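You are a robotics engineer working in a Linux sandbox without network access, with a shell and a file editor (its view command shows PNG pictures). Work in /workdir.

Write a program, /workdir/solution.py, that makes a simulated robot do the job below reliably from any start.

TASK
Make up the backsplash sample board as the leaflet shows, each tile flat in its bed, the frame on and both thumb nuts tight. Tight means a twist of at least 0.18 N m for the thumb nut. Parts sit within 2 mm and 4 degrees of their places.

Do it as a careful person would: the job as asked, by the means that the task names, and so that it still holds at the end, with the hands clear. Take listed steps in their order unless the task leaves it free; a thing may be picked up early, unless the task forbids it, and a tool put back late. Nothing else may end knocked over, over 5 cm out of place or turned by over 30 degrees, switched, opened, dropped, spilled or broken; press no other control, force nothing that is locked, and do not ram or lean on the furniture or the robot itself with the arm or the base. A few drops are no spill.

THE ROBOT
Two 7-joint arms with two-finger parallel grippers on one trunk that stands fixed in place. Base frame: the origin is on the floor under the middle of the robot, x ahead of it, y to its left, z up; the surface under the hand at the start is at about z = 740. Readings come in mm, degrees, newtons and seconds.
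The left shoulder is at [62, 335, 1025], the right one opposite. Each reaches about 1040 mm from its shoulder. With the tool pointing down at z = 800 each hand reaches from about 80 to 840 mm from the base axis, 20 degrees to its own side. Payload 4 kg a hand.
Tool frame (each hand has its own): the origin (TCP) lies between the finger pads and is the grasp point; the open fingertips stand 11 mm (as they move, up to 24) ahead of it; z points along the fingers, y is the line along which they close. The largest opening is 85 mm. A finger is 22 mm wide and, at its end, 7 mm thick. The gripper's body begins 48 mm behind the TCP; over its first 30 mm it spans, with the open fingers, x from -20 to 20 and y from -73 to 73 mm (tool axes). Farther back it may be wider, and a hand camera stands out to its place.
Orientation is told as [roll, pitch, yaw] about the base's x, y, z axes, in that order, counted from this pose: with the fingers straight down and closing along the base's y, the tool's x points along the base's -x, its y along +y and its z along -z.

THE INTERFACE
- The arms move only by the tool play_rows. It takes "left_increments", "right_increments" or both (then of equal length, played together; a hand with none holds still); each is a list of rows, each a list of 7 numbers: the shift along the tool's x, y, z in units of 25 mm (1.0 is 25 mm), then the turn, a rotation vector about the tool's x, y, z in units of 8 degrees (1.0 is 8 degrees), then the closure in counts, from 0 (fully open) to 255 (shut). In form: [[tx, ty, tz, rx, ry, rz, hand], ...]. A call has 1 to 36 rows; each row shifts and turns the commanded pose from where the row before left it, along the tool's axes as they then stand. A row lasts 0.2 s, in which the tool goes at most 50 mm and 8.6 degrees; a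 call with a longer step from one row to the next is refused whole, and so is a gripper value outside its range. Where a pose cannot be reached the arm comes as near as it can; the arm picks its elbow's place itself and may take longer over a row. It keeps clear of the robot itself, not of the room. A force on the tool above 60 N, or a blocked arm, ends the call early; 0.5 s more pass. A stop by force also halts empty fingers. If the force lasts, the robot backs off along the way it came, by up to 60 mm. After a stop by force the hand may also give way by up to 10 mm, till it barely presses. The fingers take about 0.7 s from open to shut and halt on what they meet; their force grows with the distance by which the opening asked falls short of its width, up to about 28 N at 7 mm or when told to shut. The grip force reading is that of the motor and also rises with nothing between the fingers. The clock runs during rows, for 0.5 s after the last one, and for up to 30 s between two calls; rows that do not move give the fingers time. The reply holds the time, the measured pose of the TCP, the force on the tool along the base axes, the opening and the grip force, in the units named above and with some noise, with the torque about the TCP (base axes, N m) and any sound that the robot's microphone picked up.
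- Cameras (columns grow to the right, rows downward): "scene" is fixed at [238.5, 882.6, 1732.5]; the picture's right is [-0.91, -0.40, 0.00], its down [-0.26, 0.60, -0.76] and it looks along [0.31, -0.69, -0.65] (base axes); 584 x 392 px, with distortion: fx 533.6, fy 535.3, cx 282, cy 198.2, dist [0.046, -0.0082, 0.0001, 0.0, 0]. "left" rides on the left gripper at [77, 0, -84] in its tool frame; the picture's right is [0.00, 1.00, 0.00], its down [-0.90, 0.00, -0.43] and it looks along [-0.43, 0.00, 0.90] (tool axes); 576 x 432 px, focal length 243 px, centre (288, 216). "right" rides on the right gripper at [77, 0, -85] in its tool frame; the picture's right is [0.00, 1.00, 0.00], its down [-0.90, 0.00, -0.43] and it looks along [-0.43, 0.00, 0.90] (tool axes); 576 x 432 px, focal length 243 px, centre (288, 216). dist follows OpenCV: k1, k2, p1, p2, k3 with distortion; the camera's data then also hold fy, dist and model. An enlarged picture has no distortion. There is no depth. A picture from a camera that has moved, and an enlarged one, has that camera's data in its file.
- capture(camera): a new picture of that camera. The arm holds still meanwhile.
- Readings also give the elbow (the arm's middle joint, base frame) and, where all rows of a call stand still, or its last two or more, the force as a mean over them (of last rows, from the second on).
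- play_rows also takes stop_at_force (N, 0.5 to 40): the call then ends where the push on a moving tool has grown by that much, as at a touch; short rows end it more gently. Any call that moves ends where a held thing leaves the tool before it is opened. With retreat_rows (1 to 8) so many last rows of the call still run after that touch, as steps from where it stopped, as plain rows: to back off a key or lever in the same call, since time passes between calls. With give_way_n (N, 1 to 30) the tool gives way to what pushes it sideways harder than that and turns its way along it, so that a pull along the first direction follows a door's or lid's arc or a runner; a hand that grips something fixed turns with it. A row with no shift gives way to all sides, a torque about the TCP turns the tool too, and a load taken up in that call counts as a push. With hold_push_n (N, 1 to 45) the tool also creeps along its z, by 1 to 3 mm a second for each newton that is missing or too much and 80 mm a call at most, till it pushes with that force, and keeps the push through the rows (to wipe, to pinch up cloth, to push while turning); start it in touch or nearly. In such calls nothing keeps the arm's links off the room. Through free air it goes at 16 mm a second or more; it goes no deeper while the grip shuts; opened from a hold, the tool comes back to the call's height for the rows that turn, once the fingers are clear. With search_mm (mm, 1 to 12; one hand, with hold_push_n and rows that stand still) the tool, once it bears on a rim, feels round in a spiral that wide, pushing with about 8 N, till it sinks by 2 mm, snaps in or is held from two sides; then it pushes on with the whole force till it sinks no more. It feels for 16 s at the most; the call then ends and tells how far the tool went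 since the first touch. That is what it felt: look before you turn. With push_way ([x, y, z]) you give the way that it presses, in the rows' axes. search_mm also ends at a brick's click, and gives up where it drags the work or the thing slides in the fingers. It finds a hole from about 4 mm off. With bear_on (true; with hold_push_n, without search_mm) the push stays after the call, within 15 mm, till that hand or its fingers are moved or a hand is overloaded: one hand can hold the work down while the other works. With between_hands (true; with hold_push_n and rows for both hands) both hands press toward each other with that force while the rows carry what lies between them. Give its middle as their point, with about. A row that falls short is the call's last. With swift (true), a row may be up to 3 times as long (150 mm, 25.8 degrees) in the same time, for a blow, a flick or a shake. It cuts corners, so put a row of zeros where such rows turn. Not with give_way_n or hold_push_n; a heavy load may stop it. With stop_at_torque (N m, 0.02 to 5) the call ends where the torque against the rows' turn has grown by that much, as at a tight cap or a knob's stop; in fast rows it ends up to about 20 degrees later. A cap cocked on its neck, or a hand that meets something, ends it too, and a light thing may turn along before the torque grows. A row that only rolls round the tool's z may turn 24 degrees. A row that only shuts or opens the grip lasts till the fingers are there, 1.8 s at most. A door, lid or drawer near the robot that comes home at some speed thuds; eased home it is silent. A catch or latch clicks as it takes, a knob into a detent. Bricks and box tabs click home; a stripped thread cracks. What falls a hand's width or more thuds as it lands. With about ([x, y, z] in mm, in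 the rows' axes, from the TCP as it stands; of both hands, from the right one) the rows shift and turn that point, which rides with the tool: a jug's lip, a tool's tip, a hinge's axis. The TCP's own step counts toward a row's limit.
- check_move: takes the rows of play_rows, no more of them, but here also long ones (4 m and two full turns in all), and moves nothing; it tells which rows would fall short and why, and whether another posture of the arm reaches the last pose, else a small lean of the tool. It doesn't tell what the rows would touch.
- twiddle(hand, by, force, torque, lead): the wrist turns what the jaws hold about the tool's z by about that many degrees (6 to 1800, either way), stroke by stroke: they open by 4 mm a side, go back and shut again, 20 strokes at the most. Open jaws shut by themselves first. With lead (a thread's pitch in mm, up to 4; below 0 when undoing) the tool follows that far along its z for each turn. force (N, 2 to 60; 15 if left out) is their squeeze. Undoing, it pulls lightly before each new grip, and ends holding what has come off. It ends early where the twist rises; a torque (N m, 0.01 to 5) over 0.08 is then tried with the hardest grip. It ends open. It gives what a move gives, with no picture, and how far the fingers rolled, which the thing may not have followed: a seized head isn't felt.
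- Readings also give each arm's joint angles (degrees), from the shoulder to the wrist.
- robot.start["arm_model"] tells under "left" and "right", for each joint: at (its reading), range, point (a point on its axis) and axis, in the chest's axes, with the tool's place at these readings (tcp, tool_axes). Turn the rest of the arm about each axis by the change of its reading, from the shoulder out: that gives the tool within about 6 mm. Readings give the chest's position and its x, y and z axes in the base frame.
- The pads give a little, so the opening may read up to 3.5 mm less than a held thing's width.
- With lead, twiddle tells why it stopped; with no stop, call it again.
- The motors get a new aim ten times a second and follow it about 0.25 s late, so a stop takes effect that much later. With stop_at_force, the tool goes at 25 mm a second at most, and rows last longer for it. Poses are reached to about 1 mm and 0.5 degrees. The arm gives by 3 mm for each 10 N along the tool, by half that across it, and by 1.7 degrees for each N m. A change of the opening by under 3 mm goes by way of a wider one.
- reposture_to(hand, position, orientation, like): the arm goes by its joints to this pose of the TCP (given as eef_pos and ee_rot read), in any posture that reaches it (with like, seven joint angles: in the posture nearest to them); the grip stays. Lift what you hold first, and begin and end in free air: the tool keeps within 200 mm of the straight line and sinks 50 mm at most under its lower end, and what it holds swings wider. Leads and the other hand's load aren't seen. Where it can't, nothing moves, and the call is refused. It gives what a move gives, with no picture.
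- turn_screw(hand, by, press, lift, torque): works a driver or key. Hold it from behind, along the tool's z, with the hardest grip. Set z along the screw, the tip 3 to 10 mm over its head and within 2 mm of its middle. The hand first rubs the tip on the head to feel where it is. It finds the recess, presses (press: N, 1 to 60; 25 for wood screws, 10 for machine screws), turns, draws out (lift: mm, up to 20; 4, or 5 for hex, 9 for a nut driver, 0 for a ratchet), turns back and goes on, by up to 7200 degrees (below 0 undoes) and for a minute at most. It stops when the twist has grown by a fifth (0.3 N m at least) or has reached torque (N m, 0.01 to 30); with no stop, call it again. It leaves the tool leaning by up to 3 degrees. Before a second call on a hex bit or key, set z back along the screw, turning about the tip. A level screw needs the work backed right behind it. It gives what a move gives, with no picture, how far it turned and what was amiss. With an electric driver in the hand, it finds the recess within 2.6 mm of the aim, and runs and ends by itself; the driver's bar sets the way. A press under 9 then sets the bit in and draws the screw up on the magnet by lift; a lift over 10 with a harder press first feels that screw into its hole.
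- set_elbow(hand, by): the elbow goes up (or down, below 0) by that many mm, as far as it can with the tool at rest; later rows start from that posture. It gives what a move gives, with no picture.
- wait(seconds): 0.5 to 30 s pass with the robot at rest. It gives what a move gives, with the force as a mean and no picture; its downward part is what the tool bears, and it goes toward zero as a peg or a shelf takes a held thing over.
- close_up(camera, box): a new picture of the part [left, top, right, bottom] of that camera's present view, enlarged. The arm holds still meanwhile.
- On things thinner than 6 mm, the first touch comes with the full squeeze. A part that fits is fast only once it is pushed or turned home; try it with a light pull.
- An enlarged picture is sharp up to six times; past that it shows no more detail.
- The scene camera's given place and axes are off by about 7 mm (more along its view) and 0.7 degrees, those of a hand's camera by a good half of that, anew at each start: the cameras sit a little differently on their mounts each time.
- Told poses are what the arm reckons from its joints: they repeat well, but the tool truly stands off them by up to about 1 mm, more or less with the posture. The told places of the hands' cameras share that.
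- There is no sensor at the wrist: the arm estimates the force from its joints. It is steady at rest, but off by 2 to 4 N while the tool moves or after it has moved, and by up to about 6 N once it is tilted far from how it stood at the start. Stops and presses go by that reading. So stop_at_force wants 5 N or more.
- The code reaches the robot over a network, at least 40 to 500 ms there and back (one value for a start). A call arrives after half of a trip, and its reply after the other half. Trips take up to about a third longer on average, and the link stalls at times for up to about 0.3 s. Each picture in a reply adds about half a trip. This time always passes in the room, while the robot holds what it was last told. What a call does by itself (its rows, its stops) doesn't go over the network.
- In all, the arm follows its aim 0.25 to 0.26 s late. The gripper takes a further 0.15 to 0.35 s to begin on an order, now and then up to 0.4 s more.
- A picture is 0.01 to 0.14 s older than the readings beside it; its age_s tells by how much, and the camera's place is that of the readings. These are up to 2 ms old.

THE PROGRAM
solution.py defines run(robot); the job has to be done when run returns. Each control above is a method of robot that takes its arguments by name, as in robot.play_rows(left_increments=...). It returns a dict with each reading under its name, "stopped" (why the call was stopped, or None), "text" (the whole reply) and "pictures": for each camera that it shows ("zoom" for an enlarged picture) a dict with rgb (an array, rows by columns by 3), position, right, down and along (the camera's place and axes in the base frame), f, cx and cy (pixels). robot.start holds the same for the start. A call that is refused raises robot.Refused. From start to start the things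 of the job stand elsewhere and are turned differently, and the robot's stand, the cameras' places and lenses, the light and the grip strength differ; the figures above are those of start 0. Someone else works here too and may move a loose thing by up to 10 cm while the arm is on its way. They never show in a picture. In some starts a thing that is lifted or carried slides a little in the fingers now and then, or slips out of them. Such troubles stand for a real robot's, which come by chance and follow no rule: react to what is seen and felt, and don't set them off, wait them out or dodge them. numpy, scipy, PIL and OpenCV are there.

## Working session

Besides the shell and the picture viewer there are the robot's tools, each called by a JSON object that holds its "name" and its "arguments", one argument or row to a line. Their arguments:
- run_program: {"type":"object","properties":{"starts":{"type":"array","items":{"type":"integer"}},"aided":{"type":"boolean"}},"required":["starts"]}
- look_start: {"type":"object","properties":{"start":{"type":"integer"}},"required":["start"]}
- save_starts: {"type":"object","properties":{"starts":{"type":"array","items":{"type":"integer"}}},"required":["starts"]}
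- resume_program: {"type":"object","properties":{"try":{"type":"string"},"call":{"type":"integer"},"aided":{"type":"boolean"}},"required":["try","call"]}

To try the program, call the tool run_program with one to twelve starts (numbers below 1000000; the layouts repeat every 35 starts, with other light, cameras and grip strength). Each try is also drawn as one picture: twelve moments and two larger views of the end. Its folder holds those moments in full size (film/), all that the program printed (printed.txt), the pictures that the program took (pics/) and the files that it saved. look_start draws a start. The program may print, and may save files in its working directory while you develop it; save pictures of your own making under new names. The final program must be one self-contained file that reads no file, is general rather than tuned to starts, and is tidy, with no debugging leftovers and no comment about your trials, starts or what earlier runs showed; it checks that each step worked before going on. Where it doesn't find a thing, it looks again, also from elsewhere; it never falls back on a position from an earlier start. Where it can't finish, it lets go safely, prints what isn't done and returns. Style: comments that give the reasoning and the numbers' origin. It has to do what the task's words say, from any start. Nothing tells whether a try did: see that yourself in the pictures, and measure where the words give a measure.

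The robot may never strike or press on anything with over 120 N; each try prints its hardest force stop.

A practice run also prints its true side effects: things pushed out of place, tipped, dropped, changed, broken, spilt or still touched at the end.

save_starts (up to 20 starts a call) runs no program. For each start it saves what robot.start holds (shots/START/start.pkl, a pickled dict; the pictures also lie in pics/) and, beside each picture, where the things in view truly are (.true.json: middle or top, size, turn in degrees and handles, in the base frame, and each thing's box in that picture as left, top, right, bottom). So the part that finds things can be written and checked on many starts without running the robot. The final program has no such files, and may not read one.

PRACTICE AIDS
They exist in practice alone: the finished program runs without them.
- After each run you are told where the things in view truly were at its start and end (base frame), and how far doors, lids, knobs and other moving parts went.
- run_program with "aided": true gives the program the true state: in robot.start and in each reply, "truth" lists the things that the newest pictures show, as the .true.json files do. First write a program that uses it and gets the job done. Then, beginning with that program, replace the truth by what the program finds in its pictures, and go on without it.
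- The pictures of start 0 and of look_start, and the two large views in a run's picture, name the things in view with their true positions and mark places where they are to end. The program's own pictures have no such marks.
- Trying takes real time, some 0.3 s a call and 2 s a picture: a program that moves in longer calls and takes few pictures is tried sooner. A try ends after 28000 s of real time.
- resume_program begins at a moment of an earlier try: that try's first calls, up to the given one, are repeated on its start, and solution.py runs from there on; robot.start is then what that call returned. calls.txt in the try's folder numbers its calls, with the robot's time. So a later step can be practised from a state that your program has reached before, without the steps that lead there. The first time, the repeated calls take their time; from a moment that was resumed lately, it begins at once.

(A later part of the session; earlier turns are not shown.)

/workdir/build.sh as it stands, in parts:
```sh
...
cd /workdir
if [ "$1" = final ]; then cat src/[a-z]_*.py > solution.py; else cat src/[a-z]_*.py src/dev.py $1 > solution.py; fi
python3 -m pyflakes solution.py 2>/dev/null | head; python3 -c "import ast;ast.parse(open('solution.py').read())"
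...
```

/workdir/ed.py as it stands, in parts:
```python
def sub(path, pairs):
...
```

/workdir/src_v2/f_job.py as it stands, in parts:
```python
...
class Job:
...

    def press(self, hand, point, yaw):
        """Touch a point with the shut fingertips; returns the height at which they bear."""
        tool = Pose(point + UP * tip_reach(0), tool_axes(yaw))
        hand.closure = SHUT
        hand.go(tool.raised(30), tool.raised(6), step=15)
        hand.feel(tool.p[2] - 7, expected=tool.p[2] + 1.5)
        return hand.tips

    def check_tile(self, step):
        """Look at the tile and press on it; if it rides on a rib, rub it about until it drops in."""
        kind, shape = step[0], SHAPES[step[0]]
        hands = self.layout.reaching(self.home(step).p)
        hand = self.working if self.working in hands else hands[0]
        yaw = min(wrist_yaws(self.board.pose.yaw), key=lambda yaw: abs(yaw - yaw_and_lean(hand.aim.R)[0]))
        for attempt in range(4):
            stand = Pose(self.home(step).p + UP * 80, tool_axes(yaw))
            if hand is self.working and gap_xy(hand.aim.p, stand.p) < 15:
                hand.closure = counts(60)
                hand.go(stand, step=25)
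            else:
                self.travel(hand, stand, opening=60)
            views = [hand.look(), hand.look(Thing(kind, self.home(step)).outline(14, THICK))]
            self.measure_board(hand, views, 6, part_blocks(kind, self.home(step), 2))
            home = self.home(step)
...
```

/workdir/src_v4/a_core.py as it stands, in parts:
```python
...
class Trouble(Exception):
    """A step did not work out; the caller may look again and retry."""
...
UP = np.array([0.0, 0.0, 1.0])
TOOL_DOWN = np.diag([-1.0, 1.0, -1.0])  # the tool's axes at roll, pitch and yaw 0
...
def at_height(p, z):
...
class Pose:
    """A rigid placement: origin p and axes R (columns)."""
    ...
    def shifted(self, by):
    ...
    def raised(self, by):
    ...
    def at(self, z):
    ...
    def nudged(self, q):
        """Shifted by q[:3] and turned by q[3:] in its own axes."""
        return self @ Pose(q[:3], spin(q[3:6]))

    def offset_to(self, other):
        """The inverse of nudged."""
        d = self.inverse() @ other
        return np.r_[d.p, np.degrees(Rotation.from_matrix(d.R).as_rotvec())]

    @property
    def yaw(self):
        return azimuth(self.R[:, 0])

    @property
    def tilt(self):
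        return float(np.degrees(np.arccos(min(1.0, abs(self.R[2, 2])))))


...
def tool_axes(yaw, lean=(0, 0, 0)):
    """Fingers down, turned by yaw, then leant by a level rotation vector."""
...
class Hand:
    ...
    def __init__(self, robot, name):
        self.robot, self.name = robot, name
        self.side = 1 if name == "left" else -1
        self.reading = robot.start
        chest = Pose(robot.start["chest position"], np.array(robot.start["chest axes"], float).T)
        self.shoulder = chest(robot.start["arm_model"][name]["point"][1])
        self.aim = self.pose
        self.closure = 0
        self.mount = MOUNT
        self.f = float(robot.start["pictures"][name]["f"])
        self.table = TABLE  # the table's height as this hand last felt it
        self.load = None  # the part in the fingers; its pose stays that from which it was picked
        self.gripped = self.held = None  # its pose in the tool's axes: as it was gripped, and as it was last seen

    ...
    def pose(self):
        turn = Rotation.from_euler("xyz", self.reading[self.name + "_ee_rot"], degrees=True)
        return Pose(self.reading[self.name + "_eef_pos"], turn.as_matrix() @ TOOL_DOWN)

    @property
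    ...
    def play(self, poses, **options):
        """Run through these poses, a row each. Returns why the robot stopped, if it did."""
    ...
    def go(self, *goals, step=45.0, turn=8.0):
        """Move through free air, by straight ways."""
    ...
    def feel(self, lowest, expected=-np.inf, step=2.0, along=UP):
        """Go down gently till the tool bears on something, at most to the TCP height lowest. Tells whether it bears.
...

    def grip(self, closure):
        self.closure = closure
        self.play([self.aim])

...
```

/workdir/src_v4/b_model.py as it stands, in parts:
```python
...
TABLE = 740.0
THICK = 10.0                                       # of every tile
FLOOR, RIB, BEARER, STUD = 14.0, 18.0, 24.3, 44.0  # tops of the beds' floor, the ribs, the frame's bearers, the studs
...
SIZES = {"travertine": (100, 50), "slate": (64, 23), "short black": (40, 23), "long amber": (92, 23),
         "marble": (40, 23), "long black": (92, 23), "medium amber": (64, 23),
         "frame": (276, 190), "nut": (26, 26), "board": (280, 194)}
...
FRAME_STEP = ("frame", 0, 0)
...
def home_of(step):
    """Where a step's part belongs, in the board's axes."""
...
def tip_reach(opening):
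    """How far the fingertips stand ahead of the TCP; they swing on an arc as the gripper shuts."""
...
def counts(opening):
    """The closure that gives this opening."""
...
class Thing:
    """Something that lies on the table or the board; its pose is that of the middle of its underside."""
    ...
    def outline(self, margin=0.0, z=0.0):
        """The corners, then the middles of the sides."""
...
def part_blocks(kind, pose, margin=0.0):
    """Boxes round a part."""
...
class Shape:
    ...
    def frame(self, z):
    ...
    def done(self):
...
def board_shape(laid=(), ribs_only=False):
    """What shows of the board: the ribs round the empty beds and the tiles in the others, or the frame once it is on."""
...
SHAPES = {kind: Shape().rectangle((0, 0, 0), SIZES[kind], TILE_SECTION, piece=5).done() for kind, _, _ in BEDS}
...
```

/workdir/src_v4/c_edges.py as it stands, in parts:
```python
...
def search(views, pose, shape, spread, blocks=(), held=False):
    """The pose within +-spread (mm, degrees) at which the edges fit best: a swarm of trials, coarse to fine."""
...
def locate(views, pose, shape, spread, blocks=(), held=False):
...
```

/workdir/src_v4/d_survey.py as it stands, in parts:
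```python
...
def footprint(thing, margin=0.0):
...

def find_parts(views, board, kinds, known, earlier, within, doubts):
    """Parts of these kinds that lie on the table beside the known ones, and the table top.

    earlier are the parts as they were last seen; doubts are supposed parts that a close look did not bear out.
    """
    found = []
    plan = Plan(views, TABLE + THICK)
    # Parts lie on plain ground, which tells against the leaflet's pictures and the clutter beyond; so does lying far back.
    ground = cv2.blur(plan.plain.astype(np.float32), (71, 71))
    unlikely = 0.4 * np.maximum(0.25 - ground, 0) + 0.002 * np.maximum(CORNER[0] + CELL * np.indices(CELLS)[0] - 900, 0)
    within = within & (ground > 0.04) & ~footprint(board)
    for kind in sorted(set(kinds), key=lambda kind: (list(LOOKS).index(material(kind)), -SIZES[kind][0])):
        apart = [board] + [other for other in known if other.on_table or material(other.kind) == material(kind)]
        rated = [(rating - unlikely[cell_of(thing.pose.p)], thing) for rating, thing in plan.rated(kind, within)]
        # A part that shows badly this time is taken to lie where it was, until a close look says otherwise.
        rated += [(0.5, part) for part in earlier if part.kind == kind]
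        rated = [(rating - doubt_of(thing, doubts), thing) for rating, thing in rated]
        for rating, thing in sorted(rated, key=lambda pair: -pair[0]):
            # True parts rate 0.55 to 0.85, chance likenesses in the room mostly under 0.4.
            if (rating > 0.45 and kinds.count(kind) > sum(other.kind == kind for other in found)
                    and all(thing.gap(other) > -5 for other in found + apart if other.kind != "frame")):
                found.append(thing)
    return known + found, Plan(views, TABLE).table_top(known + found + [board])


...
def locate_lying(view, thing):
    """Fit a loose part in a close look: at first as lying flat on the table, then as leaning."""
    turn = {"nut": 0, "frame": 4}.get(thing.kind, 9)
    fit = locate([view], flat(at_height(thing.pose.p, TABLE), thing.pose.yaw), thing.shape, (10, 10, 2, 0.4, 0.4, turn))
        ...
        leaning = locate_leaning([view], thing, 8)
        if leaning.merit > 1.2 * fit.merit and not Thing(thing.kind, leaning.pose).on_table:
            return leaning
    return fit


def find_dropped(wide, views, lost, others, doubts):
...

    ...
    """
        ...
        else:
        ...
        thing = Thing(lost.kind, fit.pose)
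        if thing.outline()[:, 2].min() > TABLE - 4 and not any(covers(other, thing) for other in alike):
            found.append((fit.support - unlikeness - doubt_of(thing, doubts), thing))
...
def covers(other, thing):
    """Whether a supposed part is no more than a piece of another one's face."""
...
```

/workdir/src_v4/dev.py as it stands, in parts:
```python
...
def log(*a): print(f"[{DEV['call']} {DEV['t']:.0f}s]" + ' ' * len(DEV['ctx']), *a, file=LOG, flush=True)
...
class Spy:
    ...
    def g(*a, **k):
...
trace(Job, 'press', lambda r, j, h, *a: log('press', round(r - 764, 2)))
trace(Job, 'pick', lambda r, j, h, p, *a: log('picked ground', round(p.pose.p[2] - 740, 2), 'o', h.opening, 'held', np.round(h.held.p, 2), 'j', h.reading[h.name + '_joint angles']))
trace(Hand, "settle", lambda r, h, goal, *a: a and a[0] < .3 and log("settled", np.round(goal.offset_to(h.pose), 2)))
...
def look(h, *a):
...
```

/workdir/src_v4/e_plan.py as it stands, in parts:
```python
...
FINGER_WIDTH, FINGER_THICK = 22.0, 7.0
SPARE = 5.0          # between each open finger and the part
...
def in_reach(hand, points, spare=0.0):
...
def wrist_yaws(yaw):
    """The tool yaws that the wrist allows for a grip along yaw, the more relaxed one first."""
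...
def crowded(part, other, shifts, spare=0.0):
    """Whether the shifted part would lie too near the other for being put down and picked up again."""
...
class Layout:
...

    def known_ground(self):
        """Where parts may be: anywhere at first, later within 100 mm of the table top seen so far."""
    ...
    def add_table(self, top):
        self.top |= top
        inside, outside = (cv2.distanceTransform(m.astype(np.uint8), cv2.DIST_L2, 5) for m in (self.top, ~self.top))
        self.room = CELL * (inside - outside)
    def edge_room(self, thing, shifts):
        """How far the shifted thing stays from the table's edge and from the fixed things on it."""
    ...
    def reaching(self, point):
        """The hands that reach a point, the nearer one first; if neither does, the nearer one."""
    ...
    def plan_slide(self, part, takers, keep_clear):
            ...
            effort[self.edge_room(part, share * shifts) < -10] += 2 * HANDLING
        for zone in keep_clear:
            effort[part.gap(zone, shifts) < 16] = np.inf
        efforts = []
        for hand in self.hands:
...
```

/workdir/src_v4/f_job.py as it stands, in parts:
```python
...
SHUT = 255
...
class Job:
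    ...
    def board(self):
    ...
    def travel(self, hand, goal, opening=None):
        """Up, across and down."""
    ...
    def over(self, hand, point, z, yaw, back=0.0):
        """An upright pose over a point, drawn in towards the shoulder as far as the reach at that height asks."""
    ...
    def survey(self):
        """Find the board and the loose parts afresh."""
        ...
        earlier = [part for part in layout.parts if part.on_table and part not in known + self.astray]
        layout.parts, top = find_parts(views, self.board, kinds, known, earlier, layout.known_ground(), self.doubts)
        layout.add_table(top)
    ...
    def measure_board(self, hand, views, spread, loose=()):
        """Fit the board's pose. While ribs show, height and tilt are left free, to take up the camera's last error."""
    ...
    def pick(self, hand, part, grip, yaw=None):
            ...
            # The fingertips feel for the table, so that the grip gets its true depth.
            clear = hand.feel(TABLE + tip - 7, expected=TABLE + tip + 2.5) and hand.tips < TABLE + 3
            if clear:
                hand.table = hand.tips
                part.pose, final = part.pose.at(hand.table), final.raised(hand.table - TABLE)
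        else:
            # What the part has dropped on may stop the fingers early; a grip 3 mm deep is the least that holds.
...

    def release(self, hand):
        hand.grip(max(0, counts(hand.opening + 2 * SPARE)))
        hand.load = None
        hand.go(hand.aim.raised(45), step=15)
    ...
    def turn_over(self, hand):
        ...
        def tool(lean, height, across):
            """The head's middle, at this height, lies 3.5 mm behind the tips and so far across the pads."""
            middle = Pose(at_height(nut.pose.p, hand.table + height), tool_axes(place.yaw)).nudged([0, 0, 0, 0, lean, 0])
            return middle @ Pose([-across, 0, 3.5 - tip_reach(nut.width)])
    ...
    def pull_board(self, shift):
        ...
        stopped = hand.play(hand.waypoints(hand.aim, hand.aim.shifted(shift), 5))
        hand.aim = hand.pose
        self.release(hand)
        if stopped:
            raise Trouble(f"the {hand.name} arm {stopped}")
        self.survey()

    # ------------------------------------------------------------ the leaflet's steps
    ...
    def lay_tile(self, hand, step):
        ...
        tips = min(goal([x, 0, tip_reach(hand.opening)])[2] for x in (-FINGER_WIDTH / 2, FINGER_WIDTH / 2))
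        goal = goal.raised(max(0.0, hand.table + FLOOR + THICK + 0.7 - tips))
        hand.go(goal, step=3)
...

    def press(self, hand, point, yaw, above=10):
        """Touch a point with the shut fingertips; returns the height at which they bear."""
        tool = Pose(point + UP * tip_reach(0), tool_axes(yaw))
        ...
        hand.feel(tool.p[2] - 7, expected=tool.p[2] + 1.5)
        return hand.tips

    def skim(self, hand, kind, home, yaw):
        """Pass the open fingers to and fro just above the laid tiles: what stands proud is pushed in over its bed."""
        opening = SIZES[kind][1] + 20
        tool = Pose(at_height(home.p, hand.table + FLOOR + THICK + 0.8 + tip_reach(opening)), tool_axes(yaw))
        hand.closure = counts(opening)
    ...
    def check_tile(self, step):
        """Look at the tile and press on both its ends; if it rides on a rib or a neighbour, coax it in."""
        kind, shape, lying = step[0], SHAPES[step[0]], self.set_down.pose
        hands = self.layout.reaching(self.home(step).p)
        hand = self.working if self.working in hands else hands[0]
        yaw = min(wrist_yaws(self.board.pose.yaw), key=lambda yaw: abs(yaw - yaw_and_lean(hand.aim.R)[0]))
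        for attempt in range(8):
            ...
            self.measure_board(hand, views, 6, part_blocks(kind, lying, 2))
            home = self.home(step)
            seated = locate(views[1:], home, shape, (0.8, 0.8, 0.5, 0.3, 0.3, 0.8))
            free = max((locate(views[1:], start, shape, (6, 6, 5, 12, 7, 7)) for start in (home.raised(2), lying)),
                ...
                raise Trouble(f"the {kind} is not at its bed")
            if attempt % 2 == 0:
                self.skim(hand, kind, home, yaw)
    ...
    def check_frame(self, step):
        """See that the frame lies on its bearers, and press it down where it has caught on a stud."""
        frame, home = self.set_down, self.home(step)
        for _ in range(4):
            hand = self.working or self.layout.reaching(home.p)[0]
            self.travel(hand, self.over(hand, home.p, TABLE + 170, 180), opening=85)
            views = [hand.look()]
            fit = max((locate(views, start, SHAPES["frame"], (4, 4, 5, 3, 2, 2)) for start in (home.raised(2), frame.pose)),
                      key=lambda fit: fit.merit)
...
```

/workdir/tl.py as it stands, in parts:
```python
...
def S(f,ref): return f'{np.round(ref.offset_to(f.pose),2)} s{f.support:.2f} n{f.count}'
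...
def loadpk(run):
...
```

```bash
cd /workdir; sed -n '44,79p;103,156p' runs/020_start10/log.txt | cut -c1-130 | grep -v -E "feel|settled"; sed -n '186,239p' runs/020_start9/log.txt | cut -c1-130| grep -v -E "feel|settled"; cat sv.py; cat tl.py
```

```text
[160 377s] > lay_tile right [travertine,52,54]
[163 384s]  load v27 travertine [ 0.82 -0.64  0.21  0.19 -0.19 -0.21] s0.95 n65
[166 387s]  fit board  [v28,v29] 8 [ 1.25  0.73  0.02 -0.07 -0.07  0.23] s0.60 n130
[172 399s]  > check_tile [travertine,52,54]
[176 401s]   fit board  [v30,v31] 6 [-0.33 -0.56 -0.3  -0.08  0.14 -0.1 ] s0.67 n185
[176 401s]   fit travertine  [v31] 0.8 [ 0.1   0.46 -0.37 -0.12 -0.06  0.27] s0.57 n59
[176 401s]   fit travertine  [v31] 6 [-4.83  2.38  5.64 -0.12  3.01  0.36] s0.77 n59
[176 401s]   fit travertine  [v31] 6 [ 0.62 -0.25 -2.28 -0.82 -1.31 -0.26] s0.82 n67
[176 401s]   > skim right travertine [676.4, -24.2, 753.2] y-96.2 t0.0 263.94
[187 423s]   fit board  [v32,v33] 6 [-0.54  0.15  0.58 -0.09  0.1   0.03] s0.70 n195
[187 423s]   fit travertine  [v33] 0.8 [ 0.05  0.48 -0.28 -0.11 -0.17  0.29] s0.54 n60
[187 423s]   fit travertine  [v33] 6 [-4.78  2.37  5.46 -0.18  2.8   0.39] s0.77 n59
[187 423s]   fit travertine  [v33] 6 [ 1.37 -0.18 -1.82 -1.07 -0.38 -0.44] s1.00 n67
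[189 430s]   press -1.4
[189 430s]   > rub right [676.7, -25.7, 751.7] y-96.5 t1.1 [676.6, -23.9, 754.1] y-96.2 t0.0 2.55
[195 441s]   fit board  [v34,v35] 6 [ 0.02 -0.01 -0.18  0.    0.07  0.03] s0.71 n202
[195 441s]   fit travertine  [v35] 0.8 [-0.01  0.17 -0.69 -0.07 -0.49  0.01] s0.77 n55
[195 441s]   fit travertine  [v35] 6 [ 0.45 -0.14 -4.24 -0.52 -2.38  0.29] s0.84 n66
[195 441s]   fit travertine  [v35] 6 [-1.15 -0.41 -0.56  0.63 -2.1   0.64] s0.82 n65
[195 441s]   > skim right travertine [676.6, -24.0, 753.4] y-96.2 t0.0 263.94
[206 463s]   fit board  [v36,v37] 6 [-0.27 -0.11  0.43  0.    0.09 -0.  ] s0.71 n201
[206 463s]   fit travertine  [v37] 0.8 [-0.03  0.16 -0.83  0.09 -0.46 -0.  ] s0.88 n60
[206 463s]   fit travertine  [v37] 6 [ 0.36 -0.1  -4.05 -0.65 -2.18  0.27] s0.91 n71
[206 463s]   fit travertine  [v37] 6 [-4.87  0.23  2.75  6.99 -2.03  0.8 ] s0.71 n48
[208 470s]   press -1.4
[208 470s]   > rub right [676.4, -24.2, 752.0] y-95.9 t2.3 [676.5, -23.8, 754.0] y-96.2 t0.0 3.05
[214 482s]   fit board  [v38,v39] 6 [-0.19  0.29  0.49  0.01  0.12 -0.01] s0.72 n188
[214 482s]   fit travertine  [v39] 0.8 [-0.05  0.13 -0.86  0.14 -0.34  0.03] s0.84 n61
[214 482s]   fit travertine  [v39] 6 [ 0.33 -0.14 -3.94 -0.72 -2.08  0.24] s0.88 n69
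[214 482s]   fit travertine  [v39] 6 [-0.09  0.23  0.18 -0.07  0.09 -0.04] s0.88 n69
[216 490s]   press -1.4
[218 496s]   press -1.5
[219 498s] TRUTH ('travertine', 52, 54) [754.0, 764.0] 0 [-0.8  1.8]
[293 638s] > lay_tile right [short black,-14,13.50]
[296 644s]  load v48 short black [-0.97 -0.7  -0.37  0.02  0.2  -0.47] s1.00 n20
[299 647s]  fit board  [v49,v50] 8 [ 1.28  0.15 -0.64 -0.26  0.01  0.04] s0.76 n147
[302 656s]  > check_tile [short black,-14,13.50]
[306 658s]   fit board  [v51,v52] 6 [-0.2  -0.32 -0.27 -0.48  0.12  0.06] s0.76 n213
[306 658s]   fit short black  [v52] 0.8 [-0.96  0.15  0.57  0.01 -0.23 -0.39] s0.95 n31
[306 658s]   fit short black  [v52] 6 [-1.4   0.31 -0.99  1.08 -4.25 -0.29] s1.00 n37
[306 658s]   fit short black  [v52] 6 [-1.56  0.06  1.3   1.04 -4.24 -0.24] s1.00 n37
[306 658s]   > skim right short black [643.1, 45.9, 753.3] y-96.1 t0.0 263.82
[317 681s]   fit board  [v53,v54] 6 [-0.13 -0.21  0.1  -0.49  0.16 -0.  ] s0.77 n219
[317 681s]   fit short black  [v54] 0.8 [-0.61  0.13  0.2   0.02  0.   -0.35] s0.82 n30
[317 681s]   fit short black  [v54] 6 [-1.4   0.23 -0.95  0.54 -4.42 -0.24] s1.00 n38
[317 681s]   fit short black  [v54] 6 [-1.62 -0.12  1.76  0.52 -4.43 -0.21] s1.00 n38
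[319 689s]   press -1.4
[319 689s]   > rub right [643.4, 47.3, 754.7] y-96.4 t4.5 [643.0, 46.0, 753.7] y-96.2 t0.0 2.55
[325 700s]   fit board  [v55,v56] 6 [-0.16 -0.29  0.03 -0.6   0.02  0.05] s0.78 n214
[325 700s]   fit short black  [v56] 0.8 [-0.31  0.13  0.35  0.03  0.05 -0.12] s0.86 n26
[325 700s]   fit short black  [v56] 6 [-1.6   0.32 -0.02  1.09 -5.15 -0.26] s1.00 n34
[325 700s]   fit short black  [v56] 6 [ 0.3  -0.14 -0.01  0.44 -5.88  0.49] s0.95 n37
[325 700s]   > skim right short black [642.8, 46.0, 753.6] y-96.1 t0.0 263.82
[336 722s]   fit board  [v57,v58] 6 [-0.27 -0.35 -0.39 -0.54  0.03  0.02] s0.77 n221
[336 722s]   fit short black  [v58] 0.8 [-0.66  0.12  0.86  0.   -0.12 -0.36] s0.95 n28
[336 722s]   fit short black  [v58] 6 [-1.21  0.24 -0.56  0.67 -9.92  0.1 ] s1.00 n38
[336 722s]   fit short black  [v58] 6 [-0.07 -0.37 -0.11  0.15 -5.57  0.39] s1.00 n38
[338 729s]   press -1.4
[338 729s]   > rub right [643.0, 47.4, 754.7] y-96.1 t9.9 [642.6, 46.3, 753.2] y-96.1 t0.0 3.05
[344 740s]   fit board  [v59,v60] 6 [ 0.21  0.29  0.24 -0.52  0.07  0.01] s0.74 n209
[344 740s]   fit short black  [v60] 0.8 [ 0.09 -0.26 -0.41 -0.    0.28  0.26] s0.50 n31
[344 740s]   fit short black  [v60] 6 [-2.31  0.09  1.04  0.35 -3.4   0.41] s1.00 n32
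[344 740s]   fit short black  [v60] 6 [-0.41  0.24  2.26 -0.51  6.44  0.23] s1.00 n31
[344 740s]   > skim right short black [643.0, 45.9, 753.8] y-96.2 t0.0 263.82
[353 760s]   fit board  [v61,v62] 6 [-0.34 -0.08  0.29 -0.55  0.06  0.05] s0.75 n208
[353 760s]   fit short black  [v62] 0.8 [ 0.14 -0.3  -0.48  0.01  0.27  0.22] s0.50 n32
[353 760s]   fit short black  [v62] 6 [-2.37 -0.15  1.18 -0.72 -3.24 -0.08] s0.95 n29
[353 760s]   fit short black  [v62] 6 [-0.7   0.29  2.48 -0.37  6.6   0.22] s1.00 n30
[355 767s]   press -1.3
[355 767s]   > rub right [643.4, 48.5, 757.0] y-95.8 t3.3 [643.1, 46.2, 753.9] y-96.1 t0.0 3.55
[361 778s]   fit board  [v63,v64] 6 [ 0.47  0.09  0.26 -0.61  0.1  -0.  ] s0.76 n200
[361 778s]   fit short black  [v64] 0.8 [-0.07 -0.37 -0.52 -0.    0.32  0.02] s0.50 n31
[361 778s]   fit short black  [v64] 6 [-2.34 -0.04  0.79 -0.1  -2.15  0.11] s1.00 n34
[361 778s]   fit short black  [v64] 6 [ 0.5   0.08 -0.42 -0.36  1.19 -0.19] s1.00 n34
[361 778s]   > skim right short black [643.2, 45.7, 753.8] y-96.1 t0.0 263.82
[372 800s]   fit board  [v65,v66] 6 [-0.51 -0.25  0.33 -0.52  0.1  -0.  ] s0.77 n215
[372 800s]   fit short black  [v66] 0.8 [-0.16 -0.35 -0.36 -0.01  0.34 -0.05] s0.77 n38
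[372 800s]   fit short black  [v66] 6 [-2.34 -0.06  0.8  -0.28 -2.61  0.08] s1.00 n32
[372 800s]   fit short black  [v66] 6 [ 0.05 -0.07 -0.28 -0.56  0.73 -0.24] s1.00 n32
[374 807s]   press -1.5
[376 812s]   press -1.5
[377 814s] TRUTH ('short black', -14, 13.5) [754.0, 764.0] 0 [-1.1  0.9]
[498 917s] > lay_tile right [travertine,52,-54]
[501 925s]  load v83 travertine [-0.22 -0.14 -0.89 -0.08  0.05 -0.08] s0.86 n57
[504 927s]  fit board  [v84,v85] 8 [ 0.47  0.86 -0.9  -0.29 -0.47 -0.32] s0.64 n103
[509 936s]  > check_tile [travertine,52,-54]
[513 938s]   fit board  [v86,v87] 6 [-0.72 -0.11 -0.66 -0.4   0.01  0.11] s0.75 n172
[513 938s]   fit travertine  [v87] 0.8 [-0.05  0.55 -0.69  0.13  0.03  0.14] s0.55 n61
[513 938s]   fit travertine  [v87] 6 [-2.57 -0.28 -2.36 -0.51 -4.22 -0.51] s0.77 n57
[513 938s]   fit travertine  [v87] 6 [ 0.13  0.32 -2.89  0.52 -1.41  0.4 ] s0.88 n67
[513 938s]   > skim right travertine [568.2, -4.9, 753.3] y-85.1 t0.0 274.74
[521 954s]   fit board  [v88,v89] 6 [ 0.07  0.12  0.1  -0.66  0.03  0.  ] s0.76 n174
[521 954s]   fit travertine  [v89] 0.8 [ 0.07 -0.14 -0.43  0.15 -0.02  0.19] s0.54 n60
[521 954s]   fit travertine  [v89] 6 [-2.45  0.8  -1.94  1.58 -3.97  0.88] s0.79 n51
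[521 954s]   fit travertine  [v89] 6 [ 1.34  0.61 -2.08  0.5  -0.33  0.37] s0.98 n64
[524 962s]   press -0.8
[524 962s]   > rub right [568.9, -6.8, 751.5] y-84.9 t0.6 [568.4, -5.0, 754.2] y-85.1 t0.0 2.55
[530 972s]   fit board  [v90,v91] 6 [ 0.5  -0.21 -0.2  -0.5   0.05 -0.01] s0.80 n188
[530 972s]   fit travertine  [v91] 0.8 [-0.73 -0.08 -0.28 -0.04 -0.15  0.5 ] s0.43 n47
[530 972s]   fit travertine  [v91] 6 [-2.97  0.34 -1.87 -0.15 -3.77  0.42] s0.84 n55
[530 972s]   fit travertine  [v91] 6 [-1.26 -0.57 -0.24 -1.23 -1.51 -0.15] s0.84 n61
[530 972s]   > skim right travertine [568.3, -5.3, 753.8] y-85.1 t0.0 274.74
[537 988s]   fit board  [v92,v93] 6 [ 0.15  0.25 -0.32 -0.62  0.09  0.02] s0.78 n188
[537 988s]   fit travertine  [v93] 0.8 [-0.2  -0.5  -0.36  0.07 -0.04 -0.19] s0.66 n51
[537 988s]   fit travertine  [v93] 6 [ 0.37  0.03 -4.38  0.84 -2.12  0.14] s0.80 n61
[537 988s]   fit travertine  [v93] 6 [-1.22 -0.01 -0.09  0.34 -1.79 -0.05] s0.80 n61
[540 995s]   press -0.8
[540 995s]   > rub right [568.8, -5.6, 751.4] y-85.0 t2.3 [568.7, -5.2, 753.7] y-85.1 t0.0 3.05
[546 1005s]   fit board  [v94,v95] 6 [ 0.49 -0.43 -0.45 -0.57  0.08 -0.01] s0.80 n191
[546 1005s]   fit travertine  [v95] 0.8 [-0.52 -0.46 -0.18  0.03 -0.29 -0.37] s0.55 n63
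[546 1005s]   fit travertine  [v95] 6 [-2.81  0.56 -1.65  1.36 -3.87  0.4 ] s0.86 n54
[546 1005s]   fit travertine  [v95] 6 [-2.95  0.23  2.66  0.57 -1.77  0.27] s0.86 n54
[546 1005s]   > skim right travertine [568.4, -5.4, 753.6] y-85.1 t0.0 274.74
[555 1022s]   fit board  [v96,v97] 6 [ 0.54 -0.05 -0.28 -0.56  0.03  0.  ] s0.80 n189
[555 1022s]   fit travertine  [v97] 0.8 [-0.61 -0.46 -0.14 -0.1  -0.34 -0.35] s0.59 n64
[555 1022s]   fit travertine  [v97] 6 [-2.89  0.47 -1.89  0.96 -4.37  0.41] s0.82 n51
[555 1022s]   fit travertine  [v97] 6 [-2.72  0.17  2.53  0.13 -2.32  0.31] s0.84 n53
[557 1028s]   press -0.5
[557 1028s]   > rub right [568.6, -2.8, 753.8] y-84.7 t4.5 [568.4, -5.7, 753.7] y-85.1 t0.0 3.55
[563 1038s]   fit board  [v98,v99] 6 [-0.31  0.13 -0.33 -0.58  0.02 -0.01] s0.80 n183
[563 1038s]   fit travertine  [v99] 0.8 [ 0.17 -0.64 -0.5   0.14 -0.14 -0.04] s0.64 n50
[563 1038s]   fit travertine  [v99] 6 [ 0.67 -0.08 -4.35  0.93 -2.09  0.27] s0.79 n58
[563 1038s]   fit travertine  [v99] 6 [ 3.   -0.39 -2.63 -0.04  2.38 -0.19] s0.80 n59
[563 1038s]   > skim right travertine [568.6, -5.3, 753.7] y-85.1 t0.0 274.74
[570 1054s]   fit board  [v100,v101] 6 [ 0.65 -0.27 -0.64 -0.47  0.04 -0.04] s0.82 n194
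[570 1054s]   fit travertine  [v101] 0.8 [-0.04 -0.63 -0.45  0.13 -0.05 -0.01] s0.61 n47
[570 1054s]   fit travertine  [v101] 6 [-2.68  0.31 -1.98  1.51 -4.31  0.72] s0.77 n51
[570 1054s]   fit travertine  [v101] 6 [ 0.08 -0.22 -0.69  0.63 -0.11  0.28] s0.79 n51
[572 1061s]   press -0.7
[574 1066s]   press -1.0
[575 1068s] TRUTH ('travertine', 52, -54) [754.0, 764.0] 0 [-0.4  1.5]
from tl import *
V=loadpk(sys.argv[1]);idx=[int(a) for a in sys.argv[2:]];sheet(V,idx,cols=3 if len(idx)>4 else 2)
# dev loader
import glob,pickle,json,sys,time,itertools
for f in sorted(glob.glob('/workdir/src/[a-z]_*.py')): exec(compile(open(f).read(),f,'exec'))
def mkview(d,mount=None):
    tool=Pose(*d['tool']); m=mount or (tool.inverse()@Pose(*d['camera']))
    v=View(dict(rgb=d['rgb'],f=d['f'],cx=d['centre'][0]+.5,cy=d['centre'][1]+.5),tool,m,d['opening']); v.tag=d['tag']; v.d=d
    return v
def load(run,mount=None): return [mkview(d,mount) for d in pickle.load(open(glob.glob(f'/workdir/runs/{run}/views.pkl')[0],'rb'))]
def canvas(v,k=2): return cv2.resize(v.rgb[:,:,::-1],None,fx=k,fy=k,interpolation=cv2.INTER_CUBIC)
def dl(im,v,a,b,col,k=2):
    u=(v.project(np.array([a,b]))+.5)*k-.5
    if abs(u).max()<1e4: cv2.line(im,tuple(int(x*16) for x in u[0]),tuple(int(x*16) for x in u[1]),col,1,cv2.LINE_AA,4)
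def dshape(im,v,pose,sh,col=(0,0,255),k=2):
    for p,h in zip(sh.points,sh.halves): dl(im,v,pose(p-h*.5),pose(p+h*.5),col,k)
def dblock(im,v,b,col=(0,255,0),k=2):
    for s in itertools.product((1,-1),repeat=3):
        for i in range(3):
            if s[i]>0:
                t=np.array(s);t[i]=-1;dl(im,v,b.pose(b.half*s),b.pose(b.half*t),col,k)
def tile_ims(ims,cols,out):
    ims=list(ims)
    while len(ims)%cols: ims.append(ims[0]*0)
    cv2.imwrite(out,np.vstack([np.hstack(ims[i:i+cols]) for i in range(0,len(ims),cols)]))
def P(p): return f'{np.round(p.p,2).tolist()} yaw {p.yaw:.2f} tilt {p.tilt:.2f}'
np.set_printoptions(suppress=True,linewidth=200)
S11=(2,5,8,14,20,26,27,31,34,56)
def truth11(s): return pickle.load(open(f'runs/011_start{s}/truth.pkl','rb'))
def tp(t): return flat([*t['centre'][:2],t['foot_top_z'][0]],t['yaw'])
def S(f,ref): return f'{np.round(ref.offset_to(f.pose),2)} s{f.support:.2f} n{f.count}'
def resid(v,pose,sh,bl=(),held=False,reach=.6,key=None):
    p=Profiles(v,pose,sh,reach,bl,held);o,w=p.peaks(reach);o=o/p.scale;out={}
    for k in np.flatnonzero(w>.3):
        i=p.index[k];out.setdefault(key(sh.points[i],sh.outs[i],p.crease[k]),[]).append(o[k])
    return {k:(len(x),round(float(np.median(x)),2)) for k,x in sorted(out.items())}
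def load11(s):
    M=pickle.load(open('mounts11.pkl','rb'));V=load(f'011_start{s}')
    for v in V: v.camera=v.tool@Pose(*M[s,v.d['hand']])
    return V
def loadpk(run):
    V=[];f=open(glob.glob(f'/workdir/runs/{run}/views.pk')[0],'rb')
    while True:
        try: d=pickle.load(f)
        except EOFError: return V
        d['rgb']=cv2.imdecode(d['rgb'],1);v=mkview(d);v.n=len(V);V.append(v)
def sheet(V,idx,out='pics/s.png',cols=3,k=1):
    ims=[]
    for i in idx:
        im=cv2.resize(canvas(V[i],k),(576*k,432*k));cv2.putText(im,f'v{i} {V[i].tag}',(4,16),0,.5,(0,255,255));ims.append(im)
    tile_ims(ims,cols,out)
```

```bash
cd /workdir; cat t27.py; python3 - <<'E'
import glob,re,numpy as np
D=[]
for f in sorted(glob.glob('runs/0[12][0-9]_start*/log.txt')):
    if not re.search('/(018|019|020)_',f): continue
    hand=None; g={}; G={'left':[],'right':[]}; pr=[]; ph=None
    for l in open(f):
        m=re.search(r'> pick (\w+)',l)
        if m: hand=m[1]
        m=re.search(r'picked ground (\S+)',l)
        if m and abs(float(m[1]))<4: g[hand]=float(m[1]); G[hand].append(g[hand])
        m=re.search(r' press (\S+)$',l)
        if m: pr.append(float(m[1])-g[hand])
        if 'TRUTH' in l:
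            if len(pr)>=2 and 'frame' not in l and 'nut' not in l: D+= pr[-2:]
            pr=[]
    print(f[5:16],*[f'{h[0]} {np.mean(v):.1f} [{min(v):.1f},{max(v):.1f}]' for h,v in G.items() if v])
D=np.array(D); print(len(D),np.percentile(D,[0,1,5,50,95,99,100]).round(2))
E
```

```text
from tl import *
import re
def raw(run):
    V=[];f=open(f'runs/{run}/views.pk','rb')
    while True:
        try: d=pickle.load(f)
        except EOFError: return V
        d.pop('rgb');V.append(d)
if __name__=='__main__':
  for run in sys.argv[1:]:
    V=raw(run); h=None; G={'left':[],'right':[]}; PR={'left':[],'right':[]}; LZ={'left':[],'right':[]}
    for l in open(f'runs/{run}/log.txt'):
        m=re.search(r'> (pick|lay_tile|skim) (left|right)',l)
        if m: h=m[2]
        m=re.search(r'picked ground (\S+)',l)
        if m and float(m[1])<5: G[h].append(float(m[1]))
        m=re.search(r'press (\S+)',l)
        if m: PR[h].append((float(m[1]),G[h][-1] if G[h] else 0))
        m=re.search(r'load v\d+ .*?\[(.*?)\]',l)
        if m: LZ[h].append(float(m[1].split()[2]))
    for h in G:
        a=np.array([d['told'] for d in V if d['hand']==h]); p=np.array(PR[h]).reshape(-1,2)
        print(run[4:],h[0],'told',a.mean(0).round(1),a.std(0).round(2),'ground',np.percentile(G[h],[0,50,100]).round(1) if G[h] else '','press-ground',np.percentile(p[:,0]-p[:,1],[0,25,50,75,100]).round(1) if len(p) else '','loadz',np.percentile(LZ[h],[0,50,100]).round(1) if LZ[h] else '')
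018_start22 r -0.7 [-0.9,-0.6]
019_start22 r -0.5 [-0.6,-0.4]
020_start1/ l -0.1 [-0.3,0.1] r -0.6 [-0.9,-0.3]
020_start10 l 1.1 [0.9,1.4] r -0.9 [-1.2,-0.6]
020_start11 l -0.4 [-0.6,-0.0] r -0.2 [-0.4,0.0]
020_start12 l -0.1 [-0.3,0.1] r -0.2 [-0.4,0.1]
020_start13 l -0.1 [-0.1,-0.1] r 2.2 [2.2,2.2]
020_start14 l 0.3 [0.0,0.5] r -0.7 [-0.8,-0.6]
020_start19 l -0.2 [-0.4,-0.1] r 0.2 [0.0,0.3]
020_start3/ l -0.2 [-0.4,-0.1] r 0.9 [0.6,1.3]
020_start4/ l 0.1 [-0.2,0.2] r -0.4 [-0.6,-0.3]
020_start7/ l 0.7 [-0.1,3.7] r -0.7 [-1.2,-0.4]
020_start8/ l 0.7 [0.4,0.9] r 0.0 [-0.1,0.2]
020_start9/ l -0.3 [-0.4,-0.1] r -0.3 [-0.5,-0.1]
220 [-4.14 -0.96 -0.74 -0.43 -0.03  0.16  0.4 ]
```

```bash
cd /workdir; cat > /tmp/e1.py <<'E'
import sys; sys.path.insert(0,'/workdir')
from ed import sub
sub('src/a_core.py',[
("""        self.reading = robot.start
        chest""","""        self.reading = robot.start
        self.excess = 0.0  # by how much the arm tells its height too high
        chest"""),
("""        self.table = TABLE  # the table's height as this hand last felt it
""",""),
("""        return Pose(self.reading[self.name + "_eef_pos"], turn.as_matrix() @ TOOL_DOWN)
""","""        return Pose(self.reading[self.name + "_eef_pos"], turn.as_matrix() @ TOOL_DOWN).raised(-self.excess)
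"""),
("""    def grip(self, closure):""",'''    def level(self):
        """The fingertips rest on the table: heights count from here on. What the camera sees stays where it is."""
        error = self.tips - TABLE
        self.excess += error
        self.aim = self.aim.raised(-error)
        self.mount = self.mount.shifted([0, 0, -error])

    def grip(self, closure):'''),
])
sub('src/d_survey.py',[
("def find_parts(views, board, kinds, known, earlier, within, doubts):","def find_parts(views, board, kinds, known, earlier, far_off, doubts):"),
("""    earlier are the parts as they were last seen; doubts are supposed parts that a close look did not bear out.
""","""    earlier are the parts as they were last seen; far_off marks the cells that lie far from the table as known so far;
    doubts are supposed parts that a close look did not bear out.
"""),
("""    within = within & (ground > 0.04) & ~footprint(board)
""","""    unlikely += 0.15 * far_off
    within = (ground > 0.04) & ~footprint(board)
"""),
("""        if leaning.merit > 1.2 * fit.merit and not Thing(thing.kind, leaning.pose).on_table:
""","""        lying = Thing(thing.kind, leaning.pose)
        if leaning.merit > 1.2 * fit.merit and not (lying.on_table or lying.sunk):
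"""),
("if thing.outline()[:, 2].min() > TABLE - 4 and not any(covers(other, thing) for other in alike):","if not thing.sunk and not any(covers(other, thing) for other in alike):"),
])
sub('src/b_model.py',[
("""    @property
    def top(self):""",'''    @property
    def sunk(self):
        """Whether a fitted pose reaches into the table by more than one picture leaves open."""
        return self.outline()[:, 2].min() < TABLE - 4

    @property
    def top(self):'''),
])
sub('src/e_plan.py',[
(("    def known_ground(self):","        inside, outside ="),'''    def far_off(self):
        """The cells more than 100 mm from the table top seen so far."""
        return False if self.room is None else self.room < -100

    def add_table(self, top):
        # The first survey fixes the table's front and back: later on the board may stand out over the edge.
        self.top |= top if self.room is None else top & self.top.any(1)[:, None]
'''),
("""            for zone in keep_clear:
                effort[crowded(trial, zone, places, 6)] = np.inf
""","""            # What slips near the table's edge may fall to the floor.
            effort += 2 * np.maximum(30 - self.edge_room(trial, places), 0)
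            for zone in keep_clear:
                effort[crowded(trial, zone, places, 6)] = np.inf
"""),
])
sub('src/f_job.py',[
("layout.known_ground()","layout.far_off()"),
("""            clear = hand.feel(TABLE + tip - 7, expected=TABLE + tip + 2.5) and hand.tips < TABLE + 3
            if clear:
                hand.table = hand.tips
                part.pose, final = part.pose.at(hand.table), final.raised(hand.table - TABLE)
""","""            clear = hand.feel(TABLE + tip - 7, expected=TABLE + tip + 2.5) and hand.tips < TABLE + 4.5
            if clear:
                hand.level()
"""),
("""    def release(self, hand):
        hand.grip(max(0, counts(hand.opening + 2 * SPARE)))
""","""    def release(self, hand, spare=SPARE):
        hand.grip(max(0, counts(hand.opening + 2 * spare)))
"""),
("at_height(nut.pose.p, hand.table + height)","at_height(nut.pose.p, TABLE + height)"),
("""        hand.aim = hand.pose
        self.release(hand)
        if stopped:
            raise Trouble(f"the {hand.name} arm {stopped}")
        self.survey()
""","""        # The arm lags its aim by up to 12 mm against the friction; it would spring on when let go and catch the work.
        hand.play([hand.pose] * 2)
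        self.release(hand, 12)
        if stopped:
            raise Trouble(f"the {hand.name} arm {stopped}")
        self.survey()
        if self.done[-1:] == [FRAME_STEP]:
            # Nothing holds the frame down yet, so it is checked again.
            self.set_down = Thing("frame", self.home(self.done.pop()))
"""),
("hand.table + FLOOR + THICK + 0.7 - tips","TABLE + FLOOR + THICK + 0.7 - tips"),
("hand.table + FLOOR + THICK + 0.8 + tip_reach(opening)","TABLE + FLOOR + THICK + 0.8 + tip_reach(opening)"),
(("    def press(self, hand, point, yaw, above=10):","    def skim("),'''    def press(self, hand, point, yaw):
        """Touch a point with the shut fingertips; returns how far above it they bear."""
        tool = Pose(point + UP * tip_reach(0), tool_axes(yaw))
        # They come in above a tile that may have landed on top of its neighbours.
        above = tool.raised(THICK + 3)
        hand.closure = SHUT
        hand.go(above.at(max(hand.aim.p[2], above.p[2])), above, step=15)
        hand.feel(tool.p[2] - 7, expected=tool.p[2] + 1.5)
        rise = hand.tips - point[2]
        hand.go(hand.aim.raised(10), step=10)
        return rise

    def lies_flat(self, hand, step, yaw):
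        """Press on both ends of a bed. A seated tile reads -1 to 0.4 mm; one on a rib at least 2.5, an empty bed -6."""
        half = (SIZES[step[0]][0] - FINGER_WIDTH - 4) / 2
        for x in (half, -half):
            # An end that is too far is pressed as near to it as the arm gets.
            line = self.home(step).at(TABLE + FLOOR)([[x * share, 0, THICK] for share in (1, 0.7, 0.4, 0)])
            if not -4 < self.press(hand, line[in_reach(hand, line, -15).argmax()], yaw) < 1.1:
                return False
        return True

'''),
(("        kind, shape, lying = step[0], SHAPES[step[0]], self.set_down.pose","        yaw = min(wrist_yaws(self.board.pose.yaw)"),
"""        kind, lying = step[0], self.set_down.pose
        # At best the hand that is there already, but one that has felt the table's height.
        hand = min(self.layout.reaching(self.home(step).p), key=lambda hand: (not hand.excess, hand is not self.working))
"""),
(("""            home = self.home(step)
            seated = locate(""","            if attempt % 2 == 0:"),"""            # One picture leaves a tile's height open by some millimetres, so touch decides.
            if self.lies_flat(hand, step, yaw):
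                return hand.go(hand.aim.raised(30), step=20)
            home = self.home(step)
            fit = max((locate(views[1:], start, SHAPES[kind], (6, 6, 5, 12, 7, 7)) for start in (home.raised(2), lying)),
                      key=lambda fit: fit.merit)
            if fit.support < 0.55 and attempt:
                raise Trouble(f"the {kind} is not at its bed")
"""),
])
E
python3 /tmp/e1.py; grep -n "hand.table\|self.press\|\.table\b" src/*.py; sed -n '/    def check_tile/,/    def frame_grip/p' src/f_job.py
```

```text
src/f_job.py:525:            if not -4 < self.press(hand, line[in_reach(hand, line, -15).argmax()], yaw) < 1.1:
src/f_job.py:578:            if self.press(hand, lying([0, 0, THICK]), yaw + wrap(lying.yaw - yaw, 180)) < TABLE + FLOOR + THICK - 3:
src/f_job.py:632:            self.press(hand, spot, 180)
    def check_tile(self, step):
        """Look at the tile and press on both its ends; if it rides on a rib or a neighbour, coax it in."""
        kind, lying = step[0], self.set_down.pose
        # At best the hand that is there already, but one that has felt the table's height.
        hand = min(self.layout.reaching(self.home(step).p), key=lambda hand: (not hand.excess, hand is not self.working))
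        yaw = min(wrist_yaws(self.board.pose.yaw), key=lambda yaw: abs(yaw - yaw_and_lean(hand.aim.R)[0]))
        for attempt in range(8):
            stand = Pose(self.home(step).p + UP * 80, tool_axes(yaw))
            if hand is self.working and gap_xy(hand.aim.p, stand.p) < 50:
                hand.go(hand.aim.raised(15), step=15)
                hand.closure = counts(60)
                hand.go(stand, step=25)
            else:
                self.travel(hand, stand, opening=60)
            views = [hand.look(), hand.look(Thing(kind, self.home(step)).outline(16, THICK))]
            self.measure_board(hand, views, 6, part_blocks(kind, lying, 2))
            # One picture leaves a tile's height open by some millimetres, so touch decides.
            if self.lies_flat(hand, step, yaw):
                return hand.go(hand.aim.raised(30), step=20)
            home = self.home(step)
            fit = max((locate(views[1:], start, SHAPES[kind], (6, 6, 5, 12, 7, 7)) for start in (home.raised(2), lying)),
                      key=lambda fit: fit.merit)
            if fit.support < 0.55 and attempt:
                raise Trouble(f"the {kind} is not at its bed")
            if attempt % 2 == 0:
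                self.skim(hand, kind, home, yaw)
                continue
            self.set_down.pose = lying = free.pose
            if self.press(hand, lying([0, 0, THICK]), yaw + wrap(lying.yaw - yaw, 180)) < TABLE + FLOOR + THICK - 3:
                raise Trouble(f"the {kind}'s bed is empty")
            # The arm lags 1 to 2 mm behind its aim against the friction, so the spiral is wider than the play.
            self.rub(hand, lying, home, 2.3 + 0.25 * attempt)
        raise Trouble(f"the {kind} does not go down in its bed")

    def frame_grip(self, frame, hand):
```

```bash
cd /workdir; cat > /tmp/e2.py <<'E'
import sys; sys.path.insert(0,'/workdir')
from ed import sub
sub('src/f_job.py',[
('returns how far above it they bear."""','returns the height at which they bear."""'),
("""        rise = hand.tips - point[2]
        hand.go(hand.aim.raised(10), step=10)
        return rise
""","""        return hand.tips
"""),
("""            line = self.home(step).at(TABLE + FLOOR)([[x * share, 0, THICK] for share in (1, 0.7, 0.4, 0)])
            if not -4 < self.press(hand, line[in_reach(hand, line, -15).argmax()], yaw) < 1.1:
                return False
""","""            line = self.home(step)([[x * share, 0, THICK] for share in (1, 0.7, 0.4, 0)])
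            rise = self.press(hand, line[in_reach(hand, line, -15).argmax()], yaw) - (TABLE + FLOOR + THICK)
            hand.go(hand.aim.raised(THICK + 3), step=13)
            if not -4 < rise < 1.1:
                return False
"""),
("self.set_down.pose = lying = free.pose","self.set_down.pose = lying = fit.pose"),
("""        frame, home = self.set_down, self.home(step)
        for _ in range(4):
            hand = self.working or self.layout.reaching(home.p)[0]
            self.travel(hand, self.over(hand, home.p, TABLE + 170, 180), opening=85)
            views = [hand.look()]
""","""        frame = self.set_down
        for _ in range(4):
            hand = self.working or self.layout.reaching(self.board.pose.p)[0]
            self.travel(hand, self.over(hand, self.board.pose.p, TABLE + 170, 180), opening=85)
            views = [hand.look()]
            self.measure_board(hand, views, 8, part_blocks("frame", frame.pose, 3))
            home = self.home(step)
"""),
])
sub('src/dev.py',[
("round(p.pose.p[2] - 740, 2), 'o'","round(h.excess, 2), 'o'"),
])
E
python3 /tmp/e2.py; cat > t28.py <<'E'
from tl import *
for run in sys.argv[1:]:
    V=loadpk(run)
    for v in V:
        if 'check_frame' not in v.tag: continue
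        d=v.d; B=Pose(*d['board']); done=[tuple(s) for s in d['done']]
        fr=B@home_of(FRAME_STEP)
        for off in ((0,0,0),(4,-3,1.5)):
            B2=B.nudged([off[0],off[1],0,0,0,off[2]])
            f=locate([v],B2.at(TABLE-.3),board_shape(done),(8,8,0,.3,.3,4),part_blocks('frame',B2@home_of(FRAME_STEP),3))
            g=locate([v],(f.pose@home_of(FRAME_STEP)).raised(2),SHAPES['frame'],(4,4,5,3,2,2))
            print(run,v.n,S(f,B),'frame',S(g,f.pose@home_of(FRAME_STEP)))
E
python3 t28.py 020_start{1,3,4,7,8,9,10,11,12,14,19}
```

```text
020_start1 91 [ 0.61  0.33  0.01 -0.05  0.1  -0.09] s0.87 n118 frame [ 0.16  0.34 -0.83  0.29 -0.05  0.09] s0.93 n191
020_start1 91 [ 0.62  0.33  0.01 -0.05  0.1  -0.09] s0.87 n118 frame [ 0.15  0.34 -0.83  0.29 -0.05  0.09] s0.94 n192
020_start3 96 [-0.05  0.41  0.   -0.11  0.08 -0.04] s0.82 n112 frame [ 0.01 -1.24 -1.04  0.4   0.09  0.04] s0.94 n190
020_start3 96 [-0.01  0.4   0.   -0.1   0.06 -0.04] s0.82 n113 frame [-0.02 -1.22 -1.04  0.39  0.1   0.04] s0.94 n190
020_start4 106 [ 0.51 -0.33 -0.   -0.22  0.02 -0.21] s0.82 n111 frame [ 0.83  0.8  -0.91  0.56  0.1  -0.02] s0.95 n189
020_start4 106 [ 0.52 -0.33 -0.01 -0.21  0.   -0.2 ] s0.82 n111 frame [ 0.82  0.8  -0.9   0.56  0.11 -0.03] s0.95 n189
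020_start7 107 [-0.94 -0.84  0.01  0.06  0.16 -0.15] s0.79 n107 frame [ 0.39 -0.37 -1.09  0.26  0.07  0.14] s0.89 n172
020_start7 107 [-0.85 -0.83  0.02  0.07  0.12 -0.11] s0.80 n110 frame [ 0.31 -0.38 -1.1   0.25  0.09  0.11] s0.89 n172
020_start8 126 [-0.1  -0.35 -0.    0.04  0.09  0.13] s0.85 n115 frame [-0.08  0.39 -0.61 -0.28 -0.24 -0.15] s0.91 n181
020_start8 126 [-0.1  -0.35  0.    0.03  0.1   0.13] s0.85 n117 frame [-0.09  0.38 -0.62 -0.26 -0.24 -0.15] s0.91 n182
020_start9 105 [ 0.75 -0.71  0.01 -0.28  0.2   0.03] s0.74 n100 frame [ 0.39  0.53 -1.08  0.62 -0.15  0.18] s0.99 n196
020_start9 105 [ 0.81 -0.73  0.01 -0.29  0.18  0.05] s0.73 n99 frame [ 0.34  0.54 -1.08  0.63 -0.13  0.16] s0.99 n196
020_start10 113 [-0.68  1.78 -0.01 -0.13  0.06 -0.02] s0.85 n115 frame [-0.21 -1.35 -0.85  0.51 -0.07  0.23] s0.98 n195
020_start10 113 [-0.62  1.82 -0.01 -0.1   0.08 -0.02] s0.80 n113 frame [-0.28 -1.38 -0.86  0.48 -0.09  0.23] s0.98 n195
020_start11 111 [-0.41  0.14 -0.01 -0.13 -0.09 -0.07] s0.78 n106 frame [-0.38 -0.5  -0.45  0.29  0.11 -0.08] s0.99 n199
020_start11 111 [-0.41  0.13 -0.02 -0.13 -0.09 -0.07] s0.78 n107 frame [-0.37 -0.5  -0.44  0.29  0.12 -0.07] s0.99 n199
020_start12 93 [-0.79  0.73 -0.   -0.08 -0.09  0.04] s0.65 n88 frame [-0.36 -0.71 -0.01  0.09  0.12  0.22] s0.93 n188
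020_start12 93 [-0.76  0.73 -0.01 -0.07 -0.11  0.02] s0.64 n87 frame [-0.36 -0.68  0.01  0.08  0.15  0.23] s0.93 n188
020_start14 100 [-0.29 -0.61 -0.   -0.26 -0.   -0.79] s0.66 n90 frame [-0.78 -0.17 -1.02  0.26  0.03  0.6 ] s0.92 n162
020_start14 100 [-0.32 -0.59 -0.01 -0.24  0.06 -0.73] s0.67 n93 frame [-0.78 -0.18 -1.01  0.24 -0.03  0.54] s0.92 n162
020_start19 95 [ 0.32 -0.79 -0.01  0.22 -0.04 -0.16] s0.73 n99 frame [-0.97  1.06 -1.66 -0.42  0.18  0.11] s0.93 n175
020_start19 95 [ 0.26 -0.81 -0.    0.18 -0.03 -0.17] s0.73 n99 frame [-0.91  1.08 -1.65 -0.41  0.18  0.12] s0.93 n177
```

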